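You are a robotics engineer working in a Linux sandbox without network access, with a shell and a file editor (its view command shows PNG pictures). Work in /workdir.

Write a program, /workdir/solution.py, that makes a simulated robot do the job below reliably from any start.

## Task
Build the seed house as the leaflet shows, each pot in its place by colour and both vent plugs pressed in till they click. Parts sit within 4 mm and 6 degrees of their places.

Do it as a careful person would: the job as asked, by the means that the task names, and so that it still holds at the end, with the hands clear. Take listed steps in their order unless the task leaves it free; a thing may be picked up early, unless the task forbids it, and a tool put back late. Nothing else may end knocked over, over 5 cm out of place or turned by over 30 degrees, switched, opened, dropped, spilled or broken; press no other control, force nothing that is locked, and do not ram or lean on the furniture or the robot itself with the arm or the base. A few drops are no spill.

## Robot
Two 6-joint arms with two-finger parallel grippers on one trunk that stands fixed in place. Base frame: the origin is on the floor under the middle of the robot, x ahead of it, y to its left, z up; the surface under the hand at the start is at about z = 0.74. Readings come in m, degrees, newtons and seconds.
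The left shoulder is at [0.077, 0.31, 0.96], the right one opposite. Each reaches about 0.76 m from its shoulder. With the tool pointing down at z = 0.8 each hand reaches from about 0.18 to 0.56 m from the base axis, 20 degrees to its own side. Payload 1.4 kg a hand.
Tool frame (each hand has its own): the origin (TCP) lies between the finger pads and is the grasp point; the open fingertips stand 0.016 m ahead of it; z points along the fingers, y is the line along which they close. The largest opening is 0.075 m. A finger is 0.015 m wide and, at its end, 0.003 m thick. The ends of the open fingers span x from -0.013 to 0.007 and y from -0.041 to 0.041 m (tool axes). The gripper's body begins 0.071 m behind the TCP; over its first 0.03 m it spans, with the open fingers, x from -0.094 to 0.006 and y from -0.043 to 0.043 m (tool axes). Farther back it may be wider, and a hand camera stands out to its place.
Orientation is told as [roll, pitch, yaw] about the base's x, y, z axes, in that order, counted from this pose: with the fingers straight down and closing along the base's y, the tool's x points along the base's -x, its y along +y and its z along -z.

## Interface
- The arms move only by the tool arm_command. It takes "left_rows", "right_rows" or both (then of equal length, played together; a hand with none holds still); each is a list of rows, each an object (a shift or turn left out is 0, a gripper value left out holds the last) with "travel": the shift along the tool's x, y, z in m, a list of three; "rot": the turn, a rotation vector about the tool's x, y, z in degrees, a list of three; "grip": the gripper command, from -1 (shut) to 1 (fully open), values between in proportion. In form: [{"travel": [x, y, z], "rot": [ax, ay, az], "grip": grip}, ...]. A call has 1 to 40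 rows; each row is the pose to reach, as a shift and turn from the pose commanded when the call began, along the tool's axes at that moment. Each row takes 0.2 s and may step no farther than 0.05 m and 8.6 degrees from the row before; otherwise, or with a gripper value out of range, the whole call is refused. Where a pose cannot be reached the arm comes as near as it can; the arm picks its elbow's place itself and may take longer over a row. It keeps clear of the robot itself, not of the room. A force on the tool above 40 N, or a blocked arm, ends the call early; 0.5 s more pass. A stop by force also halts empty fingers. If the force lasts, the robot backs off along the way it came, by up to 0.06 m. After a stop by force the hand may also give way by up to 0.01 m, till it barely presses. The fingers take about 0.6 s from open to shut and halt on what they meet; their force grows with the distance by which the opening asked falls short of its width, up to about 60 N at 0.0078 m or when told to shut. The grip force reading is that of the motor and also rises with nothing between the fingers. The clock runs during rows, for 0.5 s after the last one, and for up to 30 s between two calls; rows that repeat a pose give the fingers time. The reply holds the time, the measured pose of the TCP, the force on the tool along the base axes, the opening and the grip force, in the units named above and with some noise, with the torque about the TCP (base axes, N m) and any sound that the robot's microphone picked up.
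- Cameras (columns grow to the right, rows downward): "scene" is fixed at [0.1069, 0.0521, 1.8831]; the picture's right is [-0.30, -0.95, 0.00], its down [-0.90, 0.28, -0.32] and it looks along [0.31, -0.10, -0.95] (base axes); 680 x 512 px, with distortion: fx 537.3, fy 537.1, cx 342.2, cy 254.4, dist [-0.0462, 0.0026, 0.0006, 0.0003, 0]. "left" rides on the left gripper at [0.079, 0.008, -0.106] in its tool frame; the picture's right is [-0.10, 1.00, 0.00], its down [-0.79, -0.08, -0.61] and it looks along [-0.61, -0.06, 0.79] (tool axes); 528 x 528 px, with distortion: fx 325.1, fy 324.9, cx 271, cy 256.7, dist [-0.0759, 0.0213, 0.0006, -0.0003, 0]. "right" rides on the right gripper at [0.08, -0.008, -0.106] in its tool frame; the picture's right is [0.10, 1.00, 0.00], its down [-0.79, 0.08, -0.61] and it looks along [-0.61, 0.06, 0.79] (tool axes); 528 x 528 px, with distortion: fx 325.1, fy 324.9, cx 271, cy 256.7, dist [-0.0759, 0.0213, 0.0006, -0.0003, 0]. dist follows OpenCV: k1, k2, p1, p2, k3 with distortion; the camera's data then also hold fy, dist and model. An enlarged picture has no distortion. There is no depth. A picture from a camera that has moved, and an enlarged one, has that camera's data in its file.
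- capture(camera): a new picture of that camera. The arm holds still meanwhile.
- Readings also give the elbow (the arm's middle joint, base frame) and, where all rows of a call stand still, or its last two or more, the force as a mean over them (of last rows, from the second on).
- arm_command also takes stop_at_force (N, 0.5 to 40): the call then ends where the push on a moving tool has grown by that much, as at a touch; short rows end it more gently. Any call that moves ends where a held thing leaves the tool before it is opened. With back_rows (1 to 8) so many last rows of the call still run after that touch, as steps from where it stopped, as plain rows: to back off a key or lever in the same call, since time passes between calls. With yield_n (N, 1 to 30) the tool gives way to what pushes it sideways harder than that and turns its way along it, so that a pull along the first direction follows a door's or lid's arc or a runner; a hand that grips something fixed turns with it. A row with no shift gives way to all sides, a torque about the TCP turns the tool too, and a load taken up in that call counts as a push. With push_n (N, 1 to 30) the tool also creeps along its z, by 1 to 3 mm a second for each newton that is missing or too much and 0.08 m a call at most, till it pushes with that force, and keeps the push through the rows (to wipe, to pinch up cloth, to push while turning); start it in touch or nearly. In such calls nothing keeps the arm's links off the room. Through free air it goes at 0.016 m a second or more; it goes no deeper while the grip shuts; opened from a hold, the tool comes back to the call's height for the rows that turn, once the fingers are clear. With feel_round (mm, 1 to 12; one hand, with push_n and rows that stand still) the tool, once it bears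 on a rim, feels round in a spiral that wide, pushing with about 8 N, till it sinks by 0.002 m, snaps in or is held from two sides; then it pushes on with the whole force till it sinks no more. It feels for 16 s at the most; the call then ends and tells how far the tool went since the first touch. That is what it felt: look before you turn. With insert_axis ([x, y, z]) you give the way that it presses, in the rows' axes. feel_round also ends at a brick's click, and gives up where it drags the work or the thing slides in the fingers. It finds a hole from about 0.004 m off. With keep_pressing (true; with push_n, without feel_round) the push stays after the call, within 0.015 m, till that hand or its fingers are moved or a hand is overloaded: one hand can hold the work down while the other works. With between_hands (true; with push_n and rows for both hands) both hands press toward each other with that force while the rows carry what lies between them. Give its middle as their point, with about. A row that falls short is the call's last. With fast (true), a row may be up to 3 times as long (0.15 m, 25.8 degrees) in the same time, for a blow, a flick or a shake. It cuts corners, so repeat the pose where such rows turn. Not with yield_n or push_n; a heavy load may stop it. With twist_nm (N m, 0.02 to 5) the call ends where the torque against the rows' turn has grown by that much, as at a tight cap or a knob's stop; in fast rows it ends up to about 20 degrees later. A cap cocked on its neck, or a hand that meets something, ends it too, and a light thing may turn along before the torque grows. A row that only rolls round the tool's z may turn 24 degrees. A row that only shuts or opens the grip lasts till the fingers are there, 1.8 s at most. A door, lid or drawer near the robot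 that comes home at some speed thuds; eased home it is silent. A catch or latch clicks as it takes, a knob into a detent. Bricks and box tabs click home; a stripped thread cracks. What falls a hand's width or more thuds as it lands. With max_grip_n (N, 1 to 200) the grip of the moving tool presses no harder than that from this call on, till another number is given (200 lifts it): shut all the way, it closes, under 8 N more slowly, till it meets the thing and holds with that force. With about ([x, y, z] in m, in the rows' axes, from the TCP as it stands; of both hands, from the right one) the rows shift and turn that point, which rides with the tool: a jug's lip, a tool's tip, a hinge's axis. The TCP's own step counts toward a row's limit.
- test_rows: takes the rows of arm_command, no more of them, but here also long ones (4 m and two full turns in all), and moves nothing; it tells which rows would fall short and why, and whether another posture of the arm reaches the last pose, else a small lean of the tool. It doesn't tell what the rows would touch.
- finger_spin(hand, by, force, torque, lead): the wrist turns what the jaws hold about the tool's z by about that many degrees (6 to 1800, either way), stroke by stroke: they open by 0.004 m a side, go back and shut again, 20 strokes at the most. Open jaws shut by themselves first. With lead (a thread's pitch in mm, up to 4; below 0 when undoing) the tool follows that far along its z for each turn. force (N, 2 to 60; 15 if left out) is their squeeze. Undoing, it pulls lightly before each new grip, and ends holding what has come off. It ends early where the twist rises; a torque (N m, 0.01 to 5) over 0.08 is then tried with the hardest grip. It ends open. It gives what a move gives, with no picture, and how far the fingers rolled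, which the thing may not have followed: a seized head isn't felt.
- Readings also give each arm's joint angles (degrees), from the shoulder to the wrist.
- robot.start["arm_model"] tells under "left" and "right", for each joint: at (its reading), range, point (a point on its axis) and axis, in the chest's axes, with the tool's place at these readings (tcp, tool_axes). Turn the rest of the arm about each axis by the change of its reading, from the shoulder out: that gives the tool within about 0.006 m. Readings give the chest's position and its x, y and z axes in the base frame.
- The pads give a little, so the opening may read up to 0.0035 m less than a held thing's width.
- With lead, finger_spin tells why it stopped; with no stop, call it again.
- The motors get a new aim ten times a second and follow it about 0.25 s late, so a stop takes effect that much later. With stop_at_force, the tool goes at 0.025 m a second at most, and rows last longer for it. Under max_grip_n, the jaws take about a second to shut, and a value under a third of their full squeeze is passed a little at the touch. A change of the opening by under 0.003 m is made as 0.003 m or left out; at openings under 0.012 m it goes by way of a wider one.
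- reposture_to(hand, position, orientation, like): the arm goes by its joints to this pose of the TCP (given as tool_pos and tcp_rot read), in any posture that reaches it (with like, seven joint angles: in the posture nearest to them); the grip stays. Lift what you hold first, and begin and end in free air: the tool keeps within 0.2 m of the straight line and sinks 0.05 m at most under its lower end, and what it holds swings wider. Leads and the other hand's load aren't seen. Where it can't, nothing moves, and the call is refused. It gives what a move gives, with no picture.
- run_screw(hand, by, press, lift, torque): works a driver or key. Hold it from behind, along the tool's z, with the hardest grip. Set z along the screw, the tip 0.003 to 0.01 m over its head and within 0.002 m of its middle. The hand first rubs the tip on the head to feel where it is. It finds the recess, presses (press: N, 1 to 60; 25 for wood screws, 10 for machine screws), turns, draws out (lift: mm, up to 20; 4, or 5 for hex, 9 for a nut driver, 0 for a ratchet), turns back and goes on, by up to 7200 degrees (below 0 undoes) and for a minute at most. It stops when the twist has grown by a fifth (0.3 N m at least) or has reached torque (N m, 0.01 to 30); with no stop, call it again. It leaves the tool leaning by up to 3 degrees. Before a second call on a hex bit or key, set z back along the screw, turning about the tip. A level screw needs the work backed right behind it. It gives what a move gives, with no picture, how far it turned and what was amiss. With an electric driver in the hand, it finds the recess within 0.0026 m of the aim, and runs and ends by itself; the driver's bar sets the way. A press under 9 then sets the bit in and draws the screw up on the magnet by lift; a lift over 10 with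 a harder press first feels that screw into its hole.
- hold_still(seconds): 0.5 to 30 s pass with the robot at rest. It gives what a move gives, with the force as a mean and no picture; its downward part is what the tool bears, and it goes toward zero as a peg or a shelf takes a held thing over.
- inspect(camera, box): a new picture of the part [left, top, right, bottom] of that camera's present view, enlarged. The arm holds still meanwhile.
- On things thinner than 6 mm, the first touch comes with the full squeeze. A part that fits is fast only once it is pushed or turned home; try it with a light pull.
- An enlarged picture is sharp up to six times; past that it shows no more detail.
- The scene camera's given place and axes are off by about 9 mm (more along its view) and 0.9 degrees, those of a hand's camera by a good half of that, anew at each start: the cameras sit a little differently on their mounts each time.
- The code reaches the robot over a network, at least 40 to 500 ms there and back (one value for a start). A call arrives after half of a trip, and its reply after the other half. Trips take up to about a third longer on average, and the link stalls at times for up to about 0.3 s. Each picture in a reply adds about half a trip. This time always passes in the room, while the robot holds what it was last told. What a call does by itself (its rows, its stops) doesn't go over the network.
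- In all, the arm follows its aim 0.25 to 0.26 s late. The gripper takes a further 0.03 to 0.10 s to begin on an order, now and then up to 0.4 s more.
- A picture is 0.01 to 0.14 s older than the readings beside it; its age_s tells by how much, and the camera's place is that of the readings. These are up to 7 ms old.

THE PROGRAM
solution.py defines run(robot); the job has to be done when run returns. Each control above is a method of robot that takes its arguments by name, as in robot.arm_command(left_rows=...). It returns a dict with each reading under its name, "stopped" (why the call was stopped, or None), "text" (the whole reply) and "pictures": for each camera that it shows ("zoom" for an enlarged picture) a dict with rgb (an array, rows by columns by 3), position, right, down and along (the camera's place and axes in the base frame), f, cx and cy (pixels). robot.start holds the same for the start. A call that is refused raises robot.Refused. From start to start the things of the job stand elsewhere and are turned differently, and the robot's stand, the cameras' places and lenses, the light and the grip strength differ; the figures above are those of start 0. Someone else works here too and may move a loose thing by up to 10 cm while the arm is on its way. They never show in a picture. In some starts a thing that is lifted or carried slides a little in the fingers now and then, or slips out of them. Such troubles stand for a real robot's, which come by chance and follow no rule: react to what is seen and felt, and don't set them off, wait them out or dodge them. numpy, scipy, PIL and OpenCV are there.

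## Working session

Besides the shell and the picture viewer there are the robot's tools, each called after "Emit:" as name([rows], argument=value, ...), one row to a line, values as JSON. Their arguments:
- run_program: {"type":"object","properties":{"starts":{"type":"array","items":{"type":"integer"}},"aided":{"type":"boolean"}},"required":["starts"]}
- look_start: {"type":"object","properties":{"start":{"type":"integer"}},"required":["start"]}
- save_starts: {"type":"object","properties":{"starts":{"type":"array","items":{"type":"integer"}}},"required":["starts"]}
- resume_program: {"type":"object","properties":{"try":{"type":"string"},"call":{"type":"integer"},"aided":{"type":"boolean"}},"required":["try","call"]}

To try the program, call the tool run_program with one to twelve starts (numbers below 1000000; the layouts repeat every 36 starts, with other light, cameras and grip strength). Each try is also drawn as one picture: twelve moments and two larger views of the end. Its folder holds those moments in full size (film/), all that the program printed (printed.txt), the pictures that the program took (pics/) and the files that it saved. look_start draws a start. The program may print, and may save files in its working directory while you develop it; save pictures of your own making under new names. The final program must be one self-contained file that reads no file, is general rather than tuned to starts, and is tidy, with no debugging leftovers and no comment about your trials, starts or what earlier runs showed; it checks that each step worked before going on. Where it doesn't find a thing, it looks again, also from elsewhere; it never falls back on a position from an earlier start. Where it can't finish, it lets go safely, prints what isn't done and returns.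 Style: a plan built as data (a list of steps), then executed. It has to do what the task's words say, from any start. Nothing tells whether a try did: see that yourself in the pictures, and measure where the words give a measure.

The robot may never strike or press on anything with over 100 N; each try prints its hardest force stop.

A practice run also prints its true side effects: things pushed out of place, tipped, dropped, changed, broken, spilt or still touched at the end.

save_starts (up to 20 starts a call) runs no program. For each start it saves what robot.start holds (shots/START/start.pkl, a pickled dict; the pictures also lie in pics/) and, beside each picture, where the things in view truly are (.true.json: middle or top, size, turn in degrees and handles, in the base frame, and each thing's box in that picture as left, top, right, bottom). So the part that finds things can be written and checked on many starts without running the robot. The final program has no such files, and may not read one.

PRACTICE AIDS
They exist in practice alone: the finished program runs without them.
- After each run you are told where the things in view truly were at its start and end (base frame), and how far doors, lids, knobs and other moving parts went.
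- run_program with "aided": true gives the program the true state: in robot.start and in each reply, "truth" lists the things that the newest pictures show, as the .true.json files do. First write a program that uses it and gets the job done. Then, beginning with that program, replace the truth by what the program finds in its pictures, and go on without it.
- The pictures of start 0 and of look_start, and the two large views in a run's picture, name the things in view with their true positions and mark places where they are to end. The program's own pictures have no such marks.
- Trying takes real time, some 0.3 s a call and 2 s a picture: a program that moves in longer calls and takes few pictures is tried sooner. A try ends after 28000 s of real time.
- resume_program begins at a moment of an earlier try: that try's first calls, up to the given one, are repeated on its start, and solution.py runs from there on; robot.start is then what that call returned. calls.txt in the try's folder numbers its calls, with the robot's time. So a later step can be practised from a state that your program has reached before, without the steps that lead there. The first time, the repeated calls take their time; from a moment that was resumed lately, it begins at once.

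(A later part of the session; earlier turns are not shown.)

View /workdir/runs/033_start0/film.png

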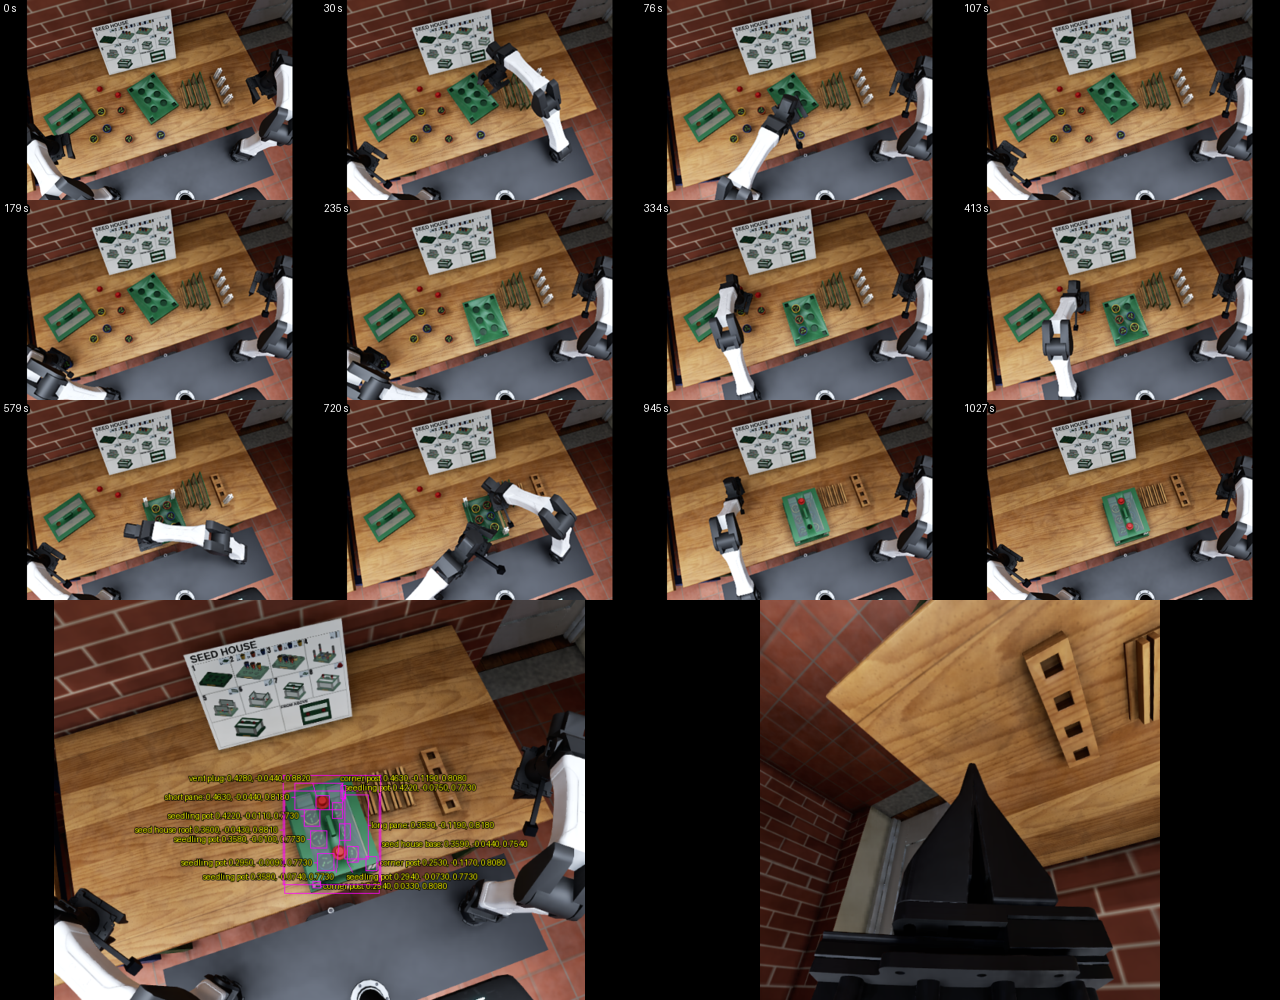

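```bash
cd /workdir; grep -v " fit \|STATE" runs/033_start0/trace.txt | sed -E 's/ +/ /g;s/\[ /[/g' | cut -c1-130 | sed -n 1,200p
```

```text
 0 STEP find the parts cpu 0
 54 STEP set the base within reach cpu 17
 54 TAKE blue pot left cost 0.01 lean 0 [0.28 0.01] -> [0.29 0.52 0.74]
 58 closed 0.042 off [2. -3.4 2.4 -0.2 -0.5 -0.1]
 63 let go [-0.8, -0.6, 4.7] [-0.4 1.3 0.6 -1.5 -0.6 0.3]
 66 SLIDE right [0.5 -0.01] 17.0 [0.35 -0.04] 0.0 lean 15.0
 71 closed 0.028 off [2.7 0. -0.9 0.4 -0.6 -0.3]
 72 let go [1.3, -1.9, 3.3] [0.5 0.9 0.8 -0.4 0.4 0.2]
 75 slid [8. -1.5 0. 0. 0. -0.5]
 75 STEP set the back row of pots cpu 35
 75 TAKE blue pot left cost 0.22 lean 0 [0.28 0.51] -> [0.29 -0.01 0.75]
 80 closed 0.0416 off [2.4 -4.1 4. -0.7 -0.4 0.3]
 84 obs [-2.5 3.5 17.2 -0.1 0.8 0.2] new [0. -0.2 -0.1] miss [-3.8 5.2 0. ] 
 87 obs [2.5 -1.8 7.8 -1.1 -0.7 0.3] new [0.1 -0.1 -0.1] miss [0.1 0.7 0. ] 
 88 dip [-1.1, -0.3, 2.1]
 89 obs [-1.1 2.8 -5.2 0.4 0.3 0.3] new [0.1 -0.1 0. ] miss [0.2 0.3 0. ] IN
 90 let go [2.5, -3.3, 4.7] [-0.1 1.3 0.2 -0.4 0.1 0.5]
 93 SEATED blue pot [-0.5 0.8 -0. -0.4 0.1 -0. ]
 93 TAKE orange pot left cost 0.23 lean 0 [0.31 0.18] -> [0.36 -0.01 0.75]
 97 closed 0.042 off [3.5 -2. 1.6 -0.2 -0.6 -0.4]
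 101 obs [2.3 1.1 18.4 -0.4 -0.3 0.5] new [0.2 -0.1 -0.2] miss [-1.7 3.4 0. ] 
 105 obs [1.4 -0.1 4.8 -0.7 -0.5 0.3] new [0.1 0. 0. ] miss [-0.1 0.7 0. ] 
 106 dip [-7.6, 7.9, 1.3]
 107 obs [-1. 2.6 -4.5 0. 0.6 0.2] new [0. -0.1 -0. ] miss [0.3 0.5 0. ] IN
 108 let go [2.1, -1.1, 3.9] [-0.2 1. 0.8 -0.9 0.6 -0.2]
 111 SEATED orange pot [0.1 1.1 -0.3 -0.5 0.1 0. ]
 111 TAKE yellow pot left cost 0.26 lean 0 [0.37 0.35] -> [0.42 -0.01 0.75]
 115 closed 0.0416 off [3.4 0.9 2.2 0.3 -0.4 0.1]
 119 obs [-1. 3.3 19.5 0.3 0.4 0.4] new [-0. 0. 0.1] miss [-3. 4.7 0. ] 
 121 obs [2. -0.6 7.9 -0.4 -0.3 0.2] new [-0. -0. -0.1] miss [-0. 1. 0.] 
 122 dip [-0.1, 1.6, 0.0]
 123 obs [-0.5 2.5 -7.7 0.9 0.6 0.3] new [0.1 0.1 -0.2] miss [0.8 -0. 0. ] IN
 124 let go [5.5, -2.7, 3.6] [-0.3 0.5 1.2 -1.1 -0.3 0.4]
 127 SEATED yellow pot [-0.3 1.1 0.1 0.2 0.3 0. ]
 127 STEP set the front row of pots cpu 43
 127 TAKE yellow pot left cost 0.24 lean 0 [0.5 0.28] -> [0.29 -0.07 0.75]
 131 closed 0.042 off [2.7 -1.6 4. -0. -0.6 -0.3]
 135 obs [-3.6 1.2 18.1 -0.3 0.7 0.5] new [0. -0.1 -0. ] miss [-5.6 1.6 0. ] 
 138 obs [4.4 -0.4 7.3 -0.3 -1.2 -0.1] new [0. 0. -0.] miss [0.6 0.2 -0. ] 
 139 dip [-3.6, 5.6, 1.6]
 140 obs [-1.4 1. -6.2 0. 0.7 -0. ] new [0. -0. -0.1] miss [0.7 0.1 -0. ] IN
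 141 let go [1.2, -0.5, 3.6] [-0.1 1.1 0.5 -0.6 0.6 -0.3]
 144 SEATED yellow pot [-0.6 0.5 -0.3 -0.1 -0.2 0. ]
 144 TAKE blue pot left cost 0.30 lean 5 [0.4 0.27] -> [0.36 -0.07 0.75]
 148 closed 0.0423 off [3.4 0. 2.4 0. -0.5 0.1]
 152 obs [-4. 0.3 16.5 -0.4 0.7 0.2] new [0.3 -0.1 -0.2] miss [-5.3 0.5 0. ] 
 158 obs [2.6 0.1 4.1 -0.1 -1.1 0.2] new [0.3 -0. -0.1] miss [0.5 0.2 0. ] 
 159 dip [0.4, -1.2, 1.7]
 160 obs [-0. 0.4 -1.4 -0.1 -0.5 0.2] new [-0.1 0. 0.1] miss [0.3 0.2 0. ] 
 162 obs [3.3 0.1 7.6 -0. -0.8 0.1] new [-0. 0. -0.] miss [0.1 0.2 0. ] 
 163 dip [-2.8, 3.3, 0.9]
 164 obs [-0.9 0.8 -4.6 -0. 0.3 -0.1] new [0.2 -0. -0. ] miss [0.5 0.3 -0. ] IN
 165 let go [1.1, -2.0, 3.6] [-0.1 1.3 0.2 -0.2 0.3 -0.4]
 168 SEATED blue pot [-0.5 0.3 -0.4 -0.1 -0.1 0. ]
 168 TAKE orange pot left cost 0.39 lean 15 [0.48 0.17] -> [0.42 -0.07 0.75]
 172 closed 0.0423 off [-1.5 0.4 0.7 0.1 0.2 -0.2]
 176 obs [-6.5 3.3 10.5 0.1 0.6 -0.3] new [-0. -0. 1.1] miss [-5.2 2.2 -0. ] 
 179 obs [2.3 0.1 7.8 -0. 0.1 0.5] new [0.5 -0.1 -1.3] miss [-0.3 0.4 0. ] 
 180 dip [-4.3, 4.6, 0.4]
 181 obs [-2.1 0.9 -6.1 0.5 1.5 0.4] new [0.1 -0. -0.1] miss [0.1 0.1 0. ] IN
 182 let go [6.9, -7.4, 0.7] [-0. -0.9 1.1 -1.2 -0.4 0.3]
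 185 SEATED orange pot [-1. 0.3 0. -0.2 0.1 0. ]
 185 STEP stand the posts in their sockets cpu 50
 185 TAKE post right cost 0.06 lean 25 [0.5 -0.4] -> [0.46 0.03 0.75]
 190 closed 0.0192 off [-1. 0. 1.5 0.2 0.2 0. ]
 194 obs [2. 0. 17.6 0.3 0.8 0.3] new [-1.4 -0.4 -0. ] miss [6.7 4.5 0.2] 
 203 obs [-2.3 -2.8 4. -0.8 0.9 -0. ] new [-0.2 -0.3 -0. ] miss [-1.2 -1.8 -0. ] 
 212 obs [-1.2 -2.5 5.9 -0.9 1.1 0.3] new [0. -0.2 0. ] miss [0.4 -0.9 0.2] 
 213 dip [-0.5, -1.1, 1.0]
 214 obs [0.1 0. -6.3 -0. 0.2 0.3] new [-0. -0. 0.] miss [-1.7 -1.7 0.2] IN
 215 let go [1.7, 2.7, 5.1] [-0.2 1.3 0.2 -0.4 0.3 0.3]
 218 SEATED post [0.3 -0.4 1.3 -0.2 0.7 -0. ]
 218 TAKE post right cost 0.01 lean 10 [0.45 -0.4 ] -> [0.46 -0.12 0.75]
 222 closed 0.0192 off [-2.8 0. 3.6 0.1 0.5 0.1]
 226 obs [2.2 0.3 17.3 0.3 -1.1 0.1] new [0.4 -0. 0.9] miss [9.1 3.4 0.1] 
 232 obs [-2.8 -2.2 5.8 -0.5 1.3 0. ] new [-0.1 -0. -0.1] miss [-0.4 -1.1 0. ] 
 233 dip [-4.3, -2.2, 0.1]
 234 obs [-0.5 0.4 -5.3 0. 0.5 -0.1] new [-0.3 -0. 0.4] miss [-2.7 -0.6 -0.1] IN
 235 let go [0.9, 1.2, 4.6] [-0.3 1.4 0.2 -0.4 0.7 -0.5]
 238 SEATED post [0. 0.7 0.5 -0.3 0.6 -0.3]
 238 TAKE post right cost 0.01 lean 5 [0.39 -0.4 ] -> [0.25 0.03 0.75]
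 242 closed 0.0192 off [-2.8 0. 2.5 -0.1 0.4 -0. ]
 246 obs [-0.4 -3. 17.9 -0.7 -0.2 -0.4] new [0.4 0.1 0.3] miss [7.6 -7. -0.2] 
 250 obs [-3.4 1. 5.8 0.3 0.9 0.2] new [-0.2 -0.2 -0.3] miss [-0.7 -0.4 0.1] 
 251 dip [-3.7, -5.6, 1.4]
 252 obs [-0.1 -0.4 -6.2 -0.3 -0.2 0.4] new [-0.4 -0. 0.1] miss [-3.1 1. 0.3] IN
 253 let go [1.1, 0.6, 4.4] [0.1 1. 1. -1.1 -0.5 0.5]
 256 SEATED post [0. -0.2 0.6 -0. 0.7 -0. ]
 256 TAKE post right cost 0.01 lean 0 [0.34 -0.4 ] -> [0.25 -0.12 0.75]
 260 closed 0.0192 off [-2.3 0. 2.6 0.2 0.6 -0.2]
 264 obs [0.3 1.2 19.9 -0.4 -0.2 -1.6] new [0.3 0.2 0.4] miss [12. -8.3 -1. ] 
 268 obs [-3.7 2. 5.6 0.8 1.2 0. ] new [-0. -0.1 0.2] miss [-0.3 -0.7 -0. ] 
 269 dip [-3.0, -4.0, -0.2]
 270 obs [1. -0. -6.3 -0.5 -0.6 -0.5] new [0.2 0.2 0.2] miss [-3.1 3.2 -0.3] IN
 271 let go [2.4, 1.9, 6.9] [0.2 0.8 1.1 -1.1 0.2 -0.4]
 274 SEATED post [0.4 -0.2 0.9 -0.2 0.7 -0. ]
 274 STEP slide the long panes in cpu 62
 274 TAKE long pane right cost 0.08 lean 25 [0.44 -0.29] -> [0.36 0.03 0.77]
 278 closed 0.0021 off [2.9 0. 2.9 -0.1 -0.5 -0.3]
 284 obs [-4.2 1.3 15.2 -0.5 0.5 -0.1] new [-1.9 2.6 -0.4] miss [-3. -1.3 -0.5] 
 294 obs [0.4 0.9 8. 0.6 -0.9 0.2] new [0.7 0.3 0.8] miss [-0.3 -0.5 0.9] 
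 295 dip [-4.9, -7.9, -2.8]
 298 obs [-1.5 -0.7 -9.4 -1.2 0.6 0.1] new [0.4 0.1 0.2] miss [-0.1 1.4 0.5] IN
 299 let go [1.1, 3.6, 5.2] [-0.3 0.8 1.3 -1.3 0.4 -0.3]
 302 SEATED long pane [0.1 0.3 2.1 -0.6 0.2 0.1]
 302 TAKE long pane right cost 0.04 lean 10 [0.44 -0.26] -> [0.36 -0.12 0.77]
 307 closed 0.0021 off [2. 0. 1.9 0. -0.2 -0. ]
 313 obs [-4.6 2.4 19.6 -0.9 0.5 -0.2] new [-2.4 3.1 1.6] miss [-4.3 -0.1 -1.1] 
 318 obs [1.6 1.9 7.5 0.6 -1.4 0. ] new [0.4 1.1 0.5] miss [-0. 1.3 0. ] 
 319 dip [0.2, 1.1, 0.8]
 322 obs [-2.6 0.3 -8.2 -0.5 0.9 -0.1] new [-0.8 -0.8 0.4] miss [-0.3 2.2 -0.2] IN
 323 let go [-0.1, 2.0, 6.6] [-0.4 1. 1.3 -1.8 -0. -0.6]
 326 SEATED long pane [0.3 1.6 -1.2 1.3 -0.3 0.1]
 326 STEP slide the short panes in cpu 69
 326 TAKE short pane right cost 0.15 lean 35 [0.44 -0.22] -> [0.46 -0.04 0.77]
 331 closed 0.0021 off [1.5 0. 1.9 0.2 -0.1 -0.4]
 337 obs [2.7 2.6 13.8 0.5 0.8 0.3] new [3.6 0.7 -1.1] miss [0.8 6.8 0.8] 
 343 obs [1.3 -1.7 8.2 -1.3 -0.3 -0. ] new [0.1 -0.5 0.4] miss [0.3 -0.6 -0.1] 
 344 dip [-2.4, -2.2, -0.2]
 347 obs [1.6 0.5 -6.6 0.4 0.5 0.1] new [0.5 -0.1 0.6] miss [1.1 -1. 0.4] IN
 348 let go [0.5, 0.4, 3.6] [-0.4 1. 0.7 -0.6 0.6 -0.5]
 351 SEATED short pane [-0.3 1.2 2.2 -0.5 0.8 -0.5]
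 351 TAKE short pane right cost 0.02 lean 10 [0.45 -0.19] -> [0.25 -0.04 0.77]
 358 closed 0.0021 off [2.4 0. 2.9 -0. -0.2 -0.1]
 364 obs [-13.4 -0.1 18.7 0. 0.7 -1.2] new [-12.8 0.3 -0.5] miss [-8.8 3.9 -3.1] 
 371 obs [2.5 -1.3 8. -0.7 -1.5 0.2] new [0.8 0.3 0.1] miss [0.3 -0.1 0.7] 
 372 dip [-1.7, -3.8, -1.3]
 375 obs [-0.6 0.5 -9.2 1.2 1. 0.1] new [-0.1 -0.1 0.3] miss [0.9 -1.5 0.2] IN
 376 let go [-0.8, -1.3, 8.1] [0.2 2. 1.5 -1.5 -0.6 0.1]
 379 SEATED short pane [-0.5 0.9 6.3 -0.9 1.6 0.1]
 379 STEP put the roof on cpu 77
 379 TAKE roof left cost 0.15 lean 15 [0.54 0.47] -> [0.36 -0.04 0.86]
 384 closed 0.0136 off [-0.9 0. 1.1 -0.1 0.2 0.2]
 390 obs [-3. 2.8 10.8 1.4 1.4 -0. ] new [1.4 0.7 -0.5] miss [-4.4 4.4 0. ] 
 395 obs [0.3 -0.4 6.2 -0.3 -0.3 -0.3] new [-0.2 0.2 0.2] miss [-0.5 0.5 -0.8] 
 396 dip [-2.2, 1.9, -0.4]
 398 obs [0.2 -0.3 -6.2 0.6 0.3 -0.3] new [-0.1 0.2 0.2] miss [1.1 -1.3 -0.7] IN
 399 let go [4.3, -5.9, 3.0] [0.1 -0.6 0.5 -0.8 -0.3 -0.3]
 402 SEATED roof [-0.6 0.1 0.5 0.2 -0.1 -0.3]
 402 STEP set the plugs in the vents cpu 79
 402 TAKE plug left cost 0.33 lean 20 [0.58 0.18] -> [0.43 -0.04 0.87]
 408 closed 0.0203 off [-1.3 0.3 -1.1 0.2 0.2 0. ]
 414 obs [-3.3 1. 15.9 0.4 0.6 0.2] new [-0.1 -0. -0.2] miss [-5.8 1.7 0. ] 
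 421 obs [1. -1.1 6.5 -0.3 -1.1 -0.7] new [0.2 0.1 0.1] miss [-0. -0.8 -0. ] 
 422 dip [-2.6, 2.6, 1.1]
 424 obs [0.4 -0.5 -4.8 0. 0. -0.6] new [-0. -0. -0.] miss [1.2 -0.7 -0. ] IN
 425 let go [4.8, -3.5, 1.4] [0.1 -0.7 0.9 -0.7 0.4 -0.3]
 429 SEATED plug [1. -0.5 0.9 0.2 0.1 -0. ]
 429 TAKE plug left cost 0.50 lean 50 [0.65 0.27] -> [0.29 -0.04 0.87]
 434 closed 0.0203 off [-1.3 0. -0.3 -0.1 0.4 0.1]
 440 obs [-3.5 -0.3 14.3 -0.1 1.3 -0.1] new [-0.1 -0.1 -0.1] miss [-6.4 -0.6 -0. ] 
 444 obs [0.7 1.1 4.9 0.3 -0.5 0.2] new [0.1 0. 0. ] miss [-0.3 1. 0. ] 
 445 dip [-1.4, 3.2, 2.4]
 447 obs [-0.9 0.3 -4. -0. 1. 0.2] new [-0. -0.1 -0. ] miss [0. 0.4 0. ] IN
 448 let go [-0.3, -0.8, 3.7] [0.2 1. 1.2 -1. -0.4 0.2]
 452 SEATED plug [0.6 -0.3 1.3 0. 0.1 0. ]
 452 STEP press the plugs till they click cpu 86
 466 ! arm_command None ['heard: snap']
 468 CLICK
 477 ! arm_command None ['heard: snap']
 479 CLICK
 479 STEP take the hands away cpu 87
 480 END cpu 87
```

```bash
cd /workdir; ls; wc -l src/*.py; cat dev/mk.sh; cat dev/harness.py dev/full.py
```

```text
dev
pics
runs
shots
solution.py
src
src_old
src_v2
src_v3
start0
   96 src/a_geometry.py
   65 src/b_kinematics.py
  196 src/c_shapes.py
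  195 src/d_vision.py
  239 src/e_arm.py
  310 src/f_world.py
  314 src/g_survey.py
  309 src/h_skills.py
  206 src/i_choices.py
  157 src/j_plan.py
 2087 total
#!/bin/bash
cd /workdir; cat src/[a-y]_*.py dev/harness.py "$@" > solution.py; python3 -c "import ast;ast.parse(open('solution.py').read())"
import pickle,time,json,sys,os,traceback
np.set_printoptions(precision=2,suppress=True,linewidth=170)
def mm(T): return (untwist(T)*np.r_[[1000]*3,[57.3]*3]).round(1)
def note(*a): print('%4d'%CALLS[0],*a,file=open('trace.txt','a'))
CALLS=[0];FITS=[0];WORLD=[]
def kind_of(shape): return next((v.name for v in list(globals().values()) if isinstance(v,Kind) and v.shape is shape),'?')
_fit_pose=fit_pose
def fit_pose(pictures,shape,guess,doubt,blinds=()):
    fit=_fit_pose(pictures,shape,guess,doubt,blinds);name=kind_of(shape)
    note('      fit',name,round(fit.agreement,2),fit.points,mm(inverse(guess)@fit.pose),'#%d'%FITS[0])
    ps=[{k:v for k,v in vars(p).items() if k not in('maps','rgb')}|{'rgb':cv2.imencode('.jpg',p.rgb,[cv2.IMWRITE_JPEG_QUALITY,95])[1]} for p in pictures]
    pickle.dump(dict(pics=ps,kind=name,shape=vars(shape) if name=='?' else None,guess=guess,doubt=doubt,fit=fit.pose,agreement=fit.agreement,blinds=list(blinds)),open('fits.pkl','ab'));FITS[0]+=1
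    return fit
def all_kinds(): return {v.name:v for v in globals().values() if isinstance(v,Kind)}
def save_state(W,name):
    st=dict(arms={h:{k:v for k,v in vars(a).items() if k not in('robot','load','reply')} for h,a in W.arms.items()},load={h:W.things.index(a.load) if a.load else None for h,a in W.arms.items()},
        things=[dict(vars(t),kind=t.kind.name,size=t.kind.blocks[0].size) for t in W.things],calls=CALLS[0],table=W.table)
    pickle.dump(st,open(name+'.pkl','wb'));note('STATE',name)
def load_state(robot,path):
    st=pickle.load(open(path,'rb'));W=World(robot);K=all_kinds();W.things=[]
    for t in st['things']:
        size=t.pop('size');W.things.append(Thing(**dict(t,kind=K.get(t['kind']) or fixture(t['kind'],size))))
    CALLS[0]=st['calls'];W.base=W.all(BASE)[0];W.table=st['table']
    for h,a in W.arms.items():
        a.__dict__.update(st['arms'][h]);a.load=None if st['load'][h] is None else W.things[st['load'][h]]
    return W
class Counted:
    def __init__(s,r): s.r=r;s.start=r.start;s.Refused=r.Refused
    def __getattr__(s,k):
        f=getattr(s.r,k)
        def g(**kw):
            CALLS[0]+=1;r=f(**kw)
            odd=[l for l in r['text'].split('\n') if l and not l.startswith(('left_','right_','chest','time_s','left joints','right joints'))] if k not in('capture','inspect') else []
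            if odd or r['stopped']: note('  !',k,r['stopped'],odd)
            return r
        return g
_init=Trouble.__init__
def _trouble(self,*a): note('  TROUBLE',*a);_init(self,*a)
Trouble.__init__=_trouble
def traced(name,show):
    f=globals()[name]
    def g(*a,**k):
        r=f(*a,**k);show(r,*a,**k);return r
    globals()[name]=g
def _watch(name):
    f=globals()[name]
    def g(world,arm,seat):
        eye,o=f(world,arm,seat)
        def observe(d):
            old=arm.in_hand;mouth,inside=o(d);note('   obs',mm(inverse(mouth)@arm.load.pose),'new',mm(inverse(old)@arm.in_hand)[:3],'miss',miss(arm,arm.joints,mouth).round(1),'IN' if inside else '');return mouth,inside
        return eye,observe
    globals()[name]=g
for n in('watch_pane','watch_roof','watch_own'): _watch(n)
traced('dip',lambda r,arm,h:note('   dip',arm.reply[arm.side+'_force']))
traced('seen_offset',lambda r,W,eye,t,seat:note('  SEATED',t,None if r is None else mm(r)))
traced('close_on',lambda r,W,arm,t,g:note('  closed',arm.opening,'off',mm(inverse(inverse(g))@arm.in_hand)))
traced('press',lambda r,W,arm,p,t:note('  CLICK'))
traced('find_again',lambda r,W,t:note('  FOUND',t,t.pose[:3,3].round(3).tolist(),tilt(t.pose).round()))
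_let_go=let_go
def let_go(arm): note('  let go',arm.reply[arm.side+'_force'],(arm.aim-arm.read).round(1));_let_go(arm)
_carry=carry
def carry(W,t):
    if t.arm:
        note('TAKE',t.thing,t.arm.side,'cost %.2f lean %.0f'%(t.cost,tilt(t.grip@DOWN)),t.thing.pose[:2,3],'->',t.goal[:3,3]);save_state(W,'s%d'%CALLS[0])
    _carry(W,t)
_slide_base=slide_base
def slide_base(W,arm,grip,path):
    note('SLIDE',arm.side,path[0,:2,3],heading(path[0]).round(),path[-1,:2,3],heading(path[-1]).round(),'lean',tilt(grip@DOWN).round());save_state(W,'s%d'%CALLS[0]);_slide_base(W,arm,grip,path);note('  slid',mm(inverse(path[-1])@W.base.pose))
_attempt=attempt
def attempt(W,step):
    note('STEP',step.text,'cpu',round(time.process_time()-T0))
    r=_attempt(W,step)
    if W.base: save_state(W,'s%d'%CALLS[0])
    return r
_run=run;T0=time.process_time()
def run(robot):
    try: _run(Counted(robot))
    except Exception: note(traceback.format_exc());raise
    note('END cpu',round(time.process_time()-T0))
```

```bash
cd /workdir; cat src/a_*.py src/b_*.py src/c_*.py
```

```text
"""Build the seed house with a two-armed robot whose joints are soft and badly zeroed."""
import contextlib
import itertools
from dataclasses import dataclass, field

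import cv2
import numpy as np
from scipy.optimize import least_squares, linear_sum_assignment
from scipy.spatial import ConvexHull
from scipy.spatial.transform import Rotation

TABLE = 0.74


class Trouble(Exception):
    """A step did not come off."""


# ---------------------------------------------------------------- geometry (m, degrees)

def shift(x=0.0, y=0.0, z=0.0):
    """Translation as a 4x4 pose; like all helpers here it also takes arrays."""
    x, y, z = np.broadcast_arrays(x, y, z)
    pose = np.tile(np.eye(4), x.shape + (1, 1))
    pose[..., 0, 3], pose[..., 1, 3], pose[..., 2, 3] = x, y, z
    return pose


def turn(axis, degrees):
    """Rotation about the axis 'x', 'y' or 'z' as a 4x4 pose."""
    angle = np.radians(degrees)
    i, j = {'x': (1, 2), 'y': (2, 0), 'z': (0, 1)}[axis]
    pose = np.tile(np.eye(4), np.shape(angle) + (1, 1))
    pose[..., i, i] = pose[..., j, j] = np.cos(angle)
    pose[..., j, i] = np.sin(angle)
    pose[..., i, j] = -np.sin(angle)
    return pose


def inverse(pose):
    result = np.array(pose)
    result[..., :3, :3] = np.swapaxes(pose[..., :3, :3], -1, -2)
    result[..., :3, 3:] = -result[..., :3, :3] @ pose[..., :3, 3:]
    return result


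def apply(pose, points):
    return np.asarray(points) @ np.swapaxes(pose[..., :3, :3], -1, -2) + (
        pose[..., None, :3, 3] if np.ndim(points) > 1 else pose[..., :3, 3])


def twist(vector):
    """Pose from a shift and a rotation vector in radians."""
    vector = np.asarray(vector, float)
    pose = shift(vector[..., 0], vector[..., 1], vector[..., 2])
    rotation = Rotation.from_rotvec(vector[..., 3:].reshape(-1, 3)).as_matrix()
    pose[..., :3, :3] = rotation.reshape(vector.shape[:-1] + (3, 3))
    return pose


def untwist(pose):
    rotation = Rotation.from_matrix(pose[..., :3, :3].reshape(-1, 3, 3)).as_rotvec()
    return np.concatenate([pose[..., :3, 3], rotation.reshape(pose.shape[:-2] + (3,))], -1)


def adjoint(pose):
    """Carries a small twist from the frame of the pose to the frame it is given in."""
    rotation, place = pose[:3, :3], pose[:3, 3]
    return np.block([[rotation, np.cross(place, rotation.T).T], [np.zeros((3, 3)), rotation]])


def norm(vectors):
    return np.linalg.norm(vectors, axis=-1)


def unit(vectors):
    return vectors / np.maximum(norm(vectors)[..., None], 1e-12)


def heading(pose):
    return np.degrees(np.arctan2(pose[..., 1, 0], pose[..., 0, 0]))


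def tilt(pose):
    return np.degrees(np.arccos(np.clip(pose[..., 2, 2], -1, 1)))


def standing(x, y, yaw=0.0, z=TABLE):
    return shift(x, y, z) @ turn('z', yaw)


def spread(across, height, lean, yaw):
    """Covariance of a pose in its own frame, from deviations in m and degrees."""
    return np.diag(np.square([across, across, height, *np.radians([lean, lean, yaw])]))


# ---------------------------------------------------------------- the arms' build

SIDE = {'left': 1, 'right': -1}
DOWN = turn('y', 180)
UPPER_ARM, FOREARM, ELBOW_RISE, WRIST, HAND, HAND_DROP = 0.264, 0.245, 0.06, 0.074, 0.1663, 0.044
JOINT_LOW = np.array([-110, -85, 20, -88, -88, -118])
JOINT_HIGH = np.array([110, 118, 170, 88, 88, 118])
FRICTION_LAG = np.array([0.23, 0.92, 0.62, 0.54, 0.48, 0.44])
OPENING = 0.075


def shoulder(side):
    return np.array([0.06, 0.3 * SIDE[side], 0.96])


def link_frames(root, q):
    """Frames after each joint (swing, shoulder, elbow, pitch, yaw, roll), then the tool's."""
    steps = [shift(*root) @ turn('z', q[..., 0]),
             shift(0.02) @ turn('y', q[..., 1]),
             shift(z=UPPER_ARM) @ turn('y', q[..., 2] - 90),
             shift(FOREARM, 0, ELBOW_RISE) @ turn('y', q[..., 3]),
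             shift(WRIST) @ turn('z', q[..., 4]),
             turn('x', q[..., 5]),
             shift(HAND, 0, -HAND_DROP) @ turn('y', 90)]
    return list(itertools.accumulate(steps, np.matmul))


def forward(root, q):
    return link_frames(root, q)[-1]


def backward(root, tool):
    """Joint angles for a tool pose; out of reach, the elbow's angle runs past its limit."""
    x, y, z = (tool[..., :3, i] for i in range(3))
    wrist = tool[..., :3, 3] - HAND * z - HAND_DROP * x - root
    swing = np.arctan2(wrist[..., 1], wrist[..., 0])
    cos, sin = np.cos(swing), np.sin(swing)
    pitch = np.arctan2(-z[..., 2], z[..., 0] * cos + z[..., 1] * sin)
    out = np.hypot(wrist[..., 0], wrist[..., 1]) - 0.02 - WRIST * np.cos(pitch)
    up = wrist[..., 2] + WRIST * np.sin(pitch)
    far, lower = np.hypot(out, up), np.hypot(FOREARM, ELBOW_RISE)
    bend = np.clip((UPPER_ARM ** 2 + far ** 2 - lower ** 2) / (2 * UPPER_ARM * far), -1, 1)
    rise = np.arctan2(up, out) + np.arccos(bend)
    fore = np.arctan2(ELBOW_RISE, FOREARM) - np.arctan2(up - UPPER_ARM * np.sin(rise),
                                                        out - UPPER_ARM * np.cos(rise))
    top = np.stack([np.sin(pitch) * cos, np.sin(pitch) * sin, np.cos(pitch)], -1)
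    beyond = 10 * np.maximum(far - UPPER_ARM - lower, 0)
    return np.degrees(np.stack([
        swing, np.pi / 2 - rise, fore + rise - beyond, pitch - fore,
        np.arcsin(np.clip(z[..., 1] * cos - z[..., 0] * sin, -1, 1)),
        np.arctan2((y * top).sum(-1), -(x * top).sum(-1))], -1))


def joint_room(q):
    """Degrees left to the nearest joint limit."""
    return np.minimum(q - JOINT_LOW, JOINT_HIGH - q).min(-1)


def gravity_load(q):
    """Rough torques of the arm's own weight on shoulder and elbow."""
    fore = np.radians(q[..., 1] + q[..., 2] - 90)
    elbow = 4.9 * np.cos(fore) + 1.4 * np.sin(fore) + 1.3 * np.cos(fore + np.radians(q[..., 3]))
    return np.stack([elbow + 8.4 * np.sin(np.radians(q[..., 1])), elbow], -1)


# ---------------------------------------------------------------- shapes of the parts

def box(size, x=0.0, y=0.0, z=0.0):
    """Planes of a box whose underside is centred on x, y, z."""
    normals = np.vstack([np.eye(3), -np.eye(3)])
    middle = np.array([x, y, z + size[2] / 2])
    return np.c_[normals, normals @ middle + np.abs(normals) @ size / 2]


def hull(points):
    """Planes of the convex solid around some points."""
    return np.unique(ConvexHull(points).equations.round(7), axis=0) * [1, 1, 1, -1]


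def placed(solids, pose, grown=0.0):
    normals = [solid[:, :3] @ pose[:3, :3].T for solid in solids]
    return [np.c_[turned, solid[:, 3] + turned @ pose[:3, 3] + grown]
            for solid, turned in zip(solids, normals)]


def stroke(start, end, step):
    """Points and directions along a straight edge, clear of its ends."""
    start, end = np.array(start, float), np.array(end, float)
    length = norm(end - start)
    trim = min(0.001, length / 4)
    count = int((length - 2 * trim) / step) + 1
    along = trim + (length - 2 * trim) * (np.arange(count) + 0.5) / count
    way = (end - start) / length
    return np.c_[start + np.outer(along, way), np.tile(way, (count, 1))]


def chain(corners, step):
    return np.vstack([stroke(a, b, step) for a, b in zip(corners, corners[1:])])


def outline(corners, step):
    return chain(corners + corners[:1], step)


def rectangle(length, width, x=0.0, y=0.0, z=0.0):
    return [(x + i * length / 2, y + j * width / 2, z)
            for i, j in ((-1, -1), (1, -1), (1, 1), (-1, 1))]


def box_edges(size, step, x=0.0, y=0.0, z=0.0):
    low, high = rectangle(*size[:2], x, y, z), rectangle(*size[:2], x, y, z + size[2])
    return np.vstack([outline(low, step), outline(high, step)]
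                     + [stroke(a, b, step) for a, b in zip(low, high)])


def circle(radius, x=0.0, y=0.0, z=0.0, count=28):
    angles = np.arange(count) * 2 * np.pi / count
    cos, sin = np.cos(angles), np.sin(angles)
    return np.c_[x + radius * cos, y + radius * sin, z + 0 * cos, -sin, cos, 0 * cos]


@dataclass
class Shape:
    """A kind of part, in a frame at the middle of its underside."""
    edges: np.ndarray  # rows of a point and a direction
    solids: list       # convex pieces that hide what is behind them
    cones: tuple = ()  # round pieces, whose outlines depend on the eye

    def seen_edges(self, eye):
        edges = [self.edges]
        for low_radius, high_radius, low, high in self.cones:
            radius = low_radius + (high_radius - low_radius) * (eye[2] - low) / (high - low)
            cos = radius / max(norm(eye[:2]), 1e-6)
            for side in (-1, 1) if abs(cos) < 0.95 else ():
                angle = np.arctan2(eye[1], eye[0]) + side * np.arccos(cos)
                out = np.array([np.cos(angle), np.sin(angle)])
                edges.append(stroke([*low_radius * out, low], [*high_radius * out, high], 0.003))
        return np.vstack(edges)


def joined(parts):
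    """One shape from shapes and their poses."""
    edges = [np.c_[apply(pose, shape.edges[:, :3]), shape.edges[:, 3:] @ pose[:3, :3].T]
             for shape, pose in parts]
    return Shape(np.vstack(edges), [s for shape, pose in parts for s in placed(shape.solids, pose)])


def round_shape(cones, circles):
    """From cut cones (lower and upper radius, lower and upper height) and sharp circles."""
    solids = [hull(np.vstack([circle(r0, z=z0, count=16), circle(r1, z=z1, count=16)])[:, :3])
              for r0, r1, z0, z1 in cones]
    return Shape(np.vstack([circle(r, z=z) for r, z in circles]), solids, cones)


BASE_SIZE = (0.250, 0.190, 0.028)
ROOF_SIZE = (0.238, 0.178, 0.0122)
HANDLE_SIZE = (0.050, 0.014, 0.024)
POST_SIZE = (0.020, 0.020, 0.125)
PANE_THICKNESS, PANE_HEIGHT = 0.003, 0.100
POT_HOLES = [(x, y) for y in (0.032, -0.032) for x in (-0.064, 0.0, 0.064)]
SOCKETS = [(x, y) for y in (0.075, -0.075) for x in (-0.105, 0.105)]
VENTS = [(-0.0675, 0.0), (0.0675, 0.0)]


def base_shape():
    mouth = BASE_SIZE[2] - 0.0009
    edges = [box_edges(BASE_SIZE, 0.007)]
    edges += [circle(0.0198, x, y, mouth, 20) for x, y in POT_HOLES]
    edges += [outline(rectangle(0.0216, 0.0216, x, y, mouth), 0.004) for x, y in SOCKETS]
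    return Shape(np.vstack(edges), [box((*BASE_SIZE[:2], mouth))])


def roof_shape():
    top = ROOF_SIZE[2]
    edges = [box_edges(ROOF_SIZE, 0.007)]
    edges += [outline(rectangle(0.208, 0.042, 0, y, top), 0.007) for y in (-0.043, 0.043)]
    edges += [circle(0.013, x, y, top - 0.0003) for x, y in VENTS]
    return Shape(np.vstack(edges), [box((*ROOF_SIZE[:2], top - 0.0004)), box(HANDLE_SIZE, z=top)])


def post_shape():
    half, groove, core, low, high = 0.010, 0.0021, 0.005, 0.0010, POST_SIZE[2] - 0.0010
    section = [(half, -half), (half, -groove), (core, -groove), (core, groove), (half, groove),
               (half, half)]
    side = np.vstack([stroke((half, y, low), (half, y, high), 0.005) for y in (-groove, groove, half)]
                     + [chain([(x, y, z) for x, y in section], 0.0015) for z in (low, high)])
    rib = box((half - groove, half - groove, high - low), *[(half + groove) / 2] * 2, low)
    quarters = turn('z', np.arange(4) * 90)
    return Shape(np.vstack([np.c_[apply(q, side[:, :3]), apply(q, side[:, 3:])] for q in quarters]),
                 [box((2 * core, 2 * core, high - low), z=low)]
                 + [placed([rib], quarter)[0] for quarter in quarters])


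def pane_shape(length):
    end, top, bar, cut = length / 2, PANE_HEIGHT, 0.009, 0.003
    rim = [(cut - end, top), (-end, top - cut), (-end, cut), (cut - end, 0), (end - cut, 0),
           (end, cut), (end, top - cut), (end - cut, top)]
    window = [(bar - end, bar), (end - bar, bar), (end - bar, top - bar), (bar - end, top - bar)]
    faces = (-PANE_THICKNESS / 2, PANE_THICKNESS / 2)
    edges = [outline([(x, y, z) for x, z in corners], 0.005)
             for corners in (rim, window) for y in faces]
    solids = [box((length - 2 * cut, PANE_THICKNESS, bar), z=z) for z in (0, top - bar)]
    solids += [box((bar, PANE_THICKNESS, top - 2 * cut), x, z=cut)
               for x in (bar / 2 - end, end - bar / 2)]
    return Shape(np.vstack(edges), solids)


def pot_shape():
    return round_shape([(0.0158, 0.0166, 0, 0.002), (0.0166, 0.0205, 0.002, 0.036),
                        (0.022, 0.022, 0.036, 0.046)],
                       [(0.0158, 0), (0.022, 0.036), (0.022, 0.046), (0.0202, 0.046)])


def plug_shape():
    return round_shape([(0.018, 0.018, 0.006, 0.0085), (0.011, 0.011, 0.009, 0.0235)],
                       [(0.018, 0.006), (0.017, 0.009), (0.011, 0.0235), (0.0095, 0.025)])


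# A finger, in the tool's axes with y counted outward from its inner face.
FINGER_BACK = [(-0.0355, 0, -0.027), (-0.0251, 0, -0.011), (-0.0174, 0, 0.001), (-0.0093, 0, 0.010),
               (-0.0044, 0, 0.0154)]
FINGER_FRONT = [(0.007, 0.0025, 0.0146), (0.007, 0.0038, 0.007), (0.007, 0.0054, -0.002),
                (0.007, 0.0073, -0.013), (0.007, 0.0132, -0.027)]
FINGER_SLICES = [(0.0152, -0.005, 0.003), (0.001, -0.0174, 0.005), (-0.013, -0.0265, 0.0075),
                 (-0.035, -0.043, 0.016), (-0.050, -0.064, 0.023), (-0.075, -0.094, 0.026)]


def on_fingers(points, opening):
    return [(np.array(points) + [0, opening / 2, 0]) * [1, side, 1] for side in (-1, 1)]


def finger_shape():
    """The outline of the open fingers as the hand's own camera sees it."""
    fingers = on_fingers(FINGER_BACK + FINGER_FRONT, OPENING)
    return Shape(np.vstack([chain(finger, 0.0016) for finger in fingers]), [])


def gripper_solids(opening):
    slices = [[(x, y, z) for x in (back, 0.007) for y in (0, thick)]
              for z, back, thick in FINGER_SLICES]
    pieces = [piece for i, j in ((0, 2), (2, 4), (4, 5))
              for piece in on_fingers(slices[i] + slices[j], opening)]
    return [hull(piece) for piece in pieces] + [box((0.1, 0.09, 0.045), -0.044, 0, -0.101)]


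WRIST_SOLIDS = [box((0.08, 0.08, 0.17), -0.044, 0, -0.27), box((0.11, 0.045, 0.045), 0.05, 0, -0.145)]


def hand_balls(opening):
    """Balls (middle, radius) that trace the fingers, the gripper's body and the camera."""
    z, back, thick = np.array(FINGER_SLICES[::-1]).T
    points = [(x, y, level) for level in (0.015, 0.008, 0.001, -0.008, -0.018, -0.03, -0.042, -0.055)
              for x in np.linspace(np.interp(level, z, back), 0.007, 3 if level > -0.02 else 5)
              for y in (0, np.interp(level, z, thick))]
    fingers = np.vstack(on_fingers(points, opening))
    body = [(x, y, -0.078, 0.022) for x in (-0.08, -0.044, -0.01) for y in (-0.033, 0, 0.033)]
    stalk = [(x, 0, -0.124, 0.012) for x in (0.005, 0.03, 0.05)] + [(0.077, 0, -0.122, 0.024)]
    wrist = [(-0.044, 0, level, 0.036) for level in (-0.115, -0.145, -0.175)]
    return np.vstack([np.c_[fingers, np.zeros(len(fingers))], body, stalk, wrist])
```

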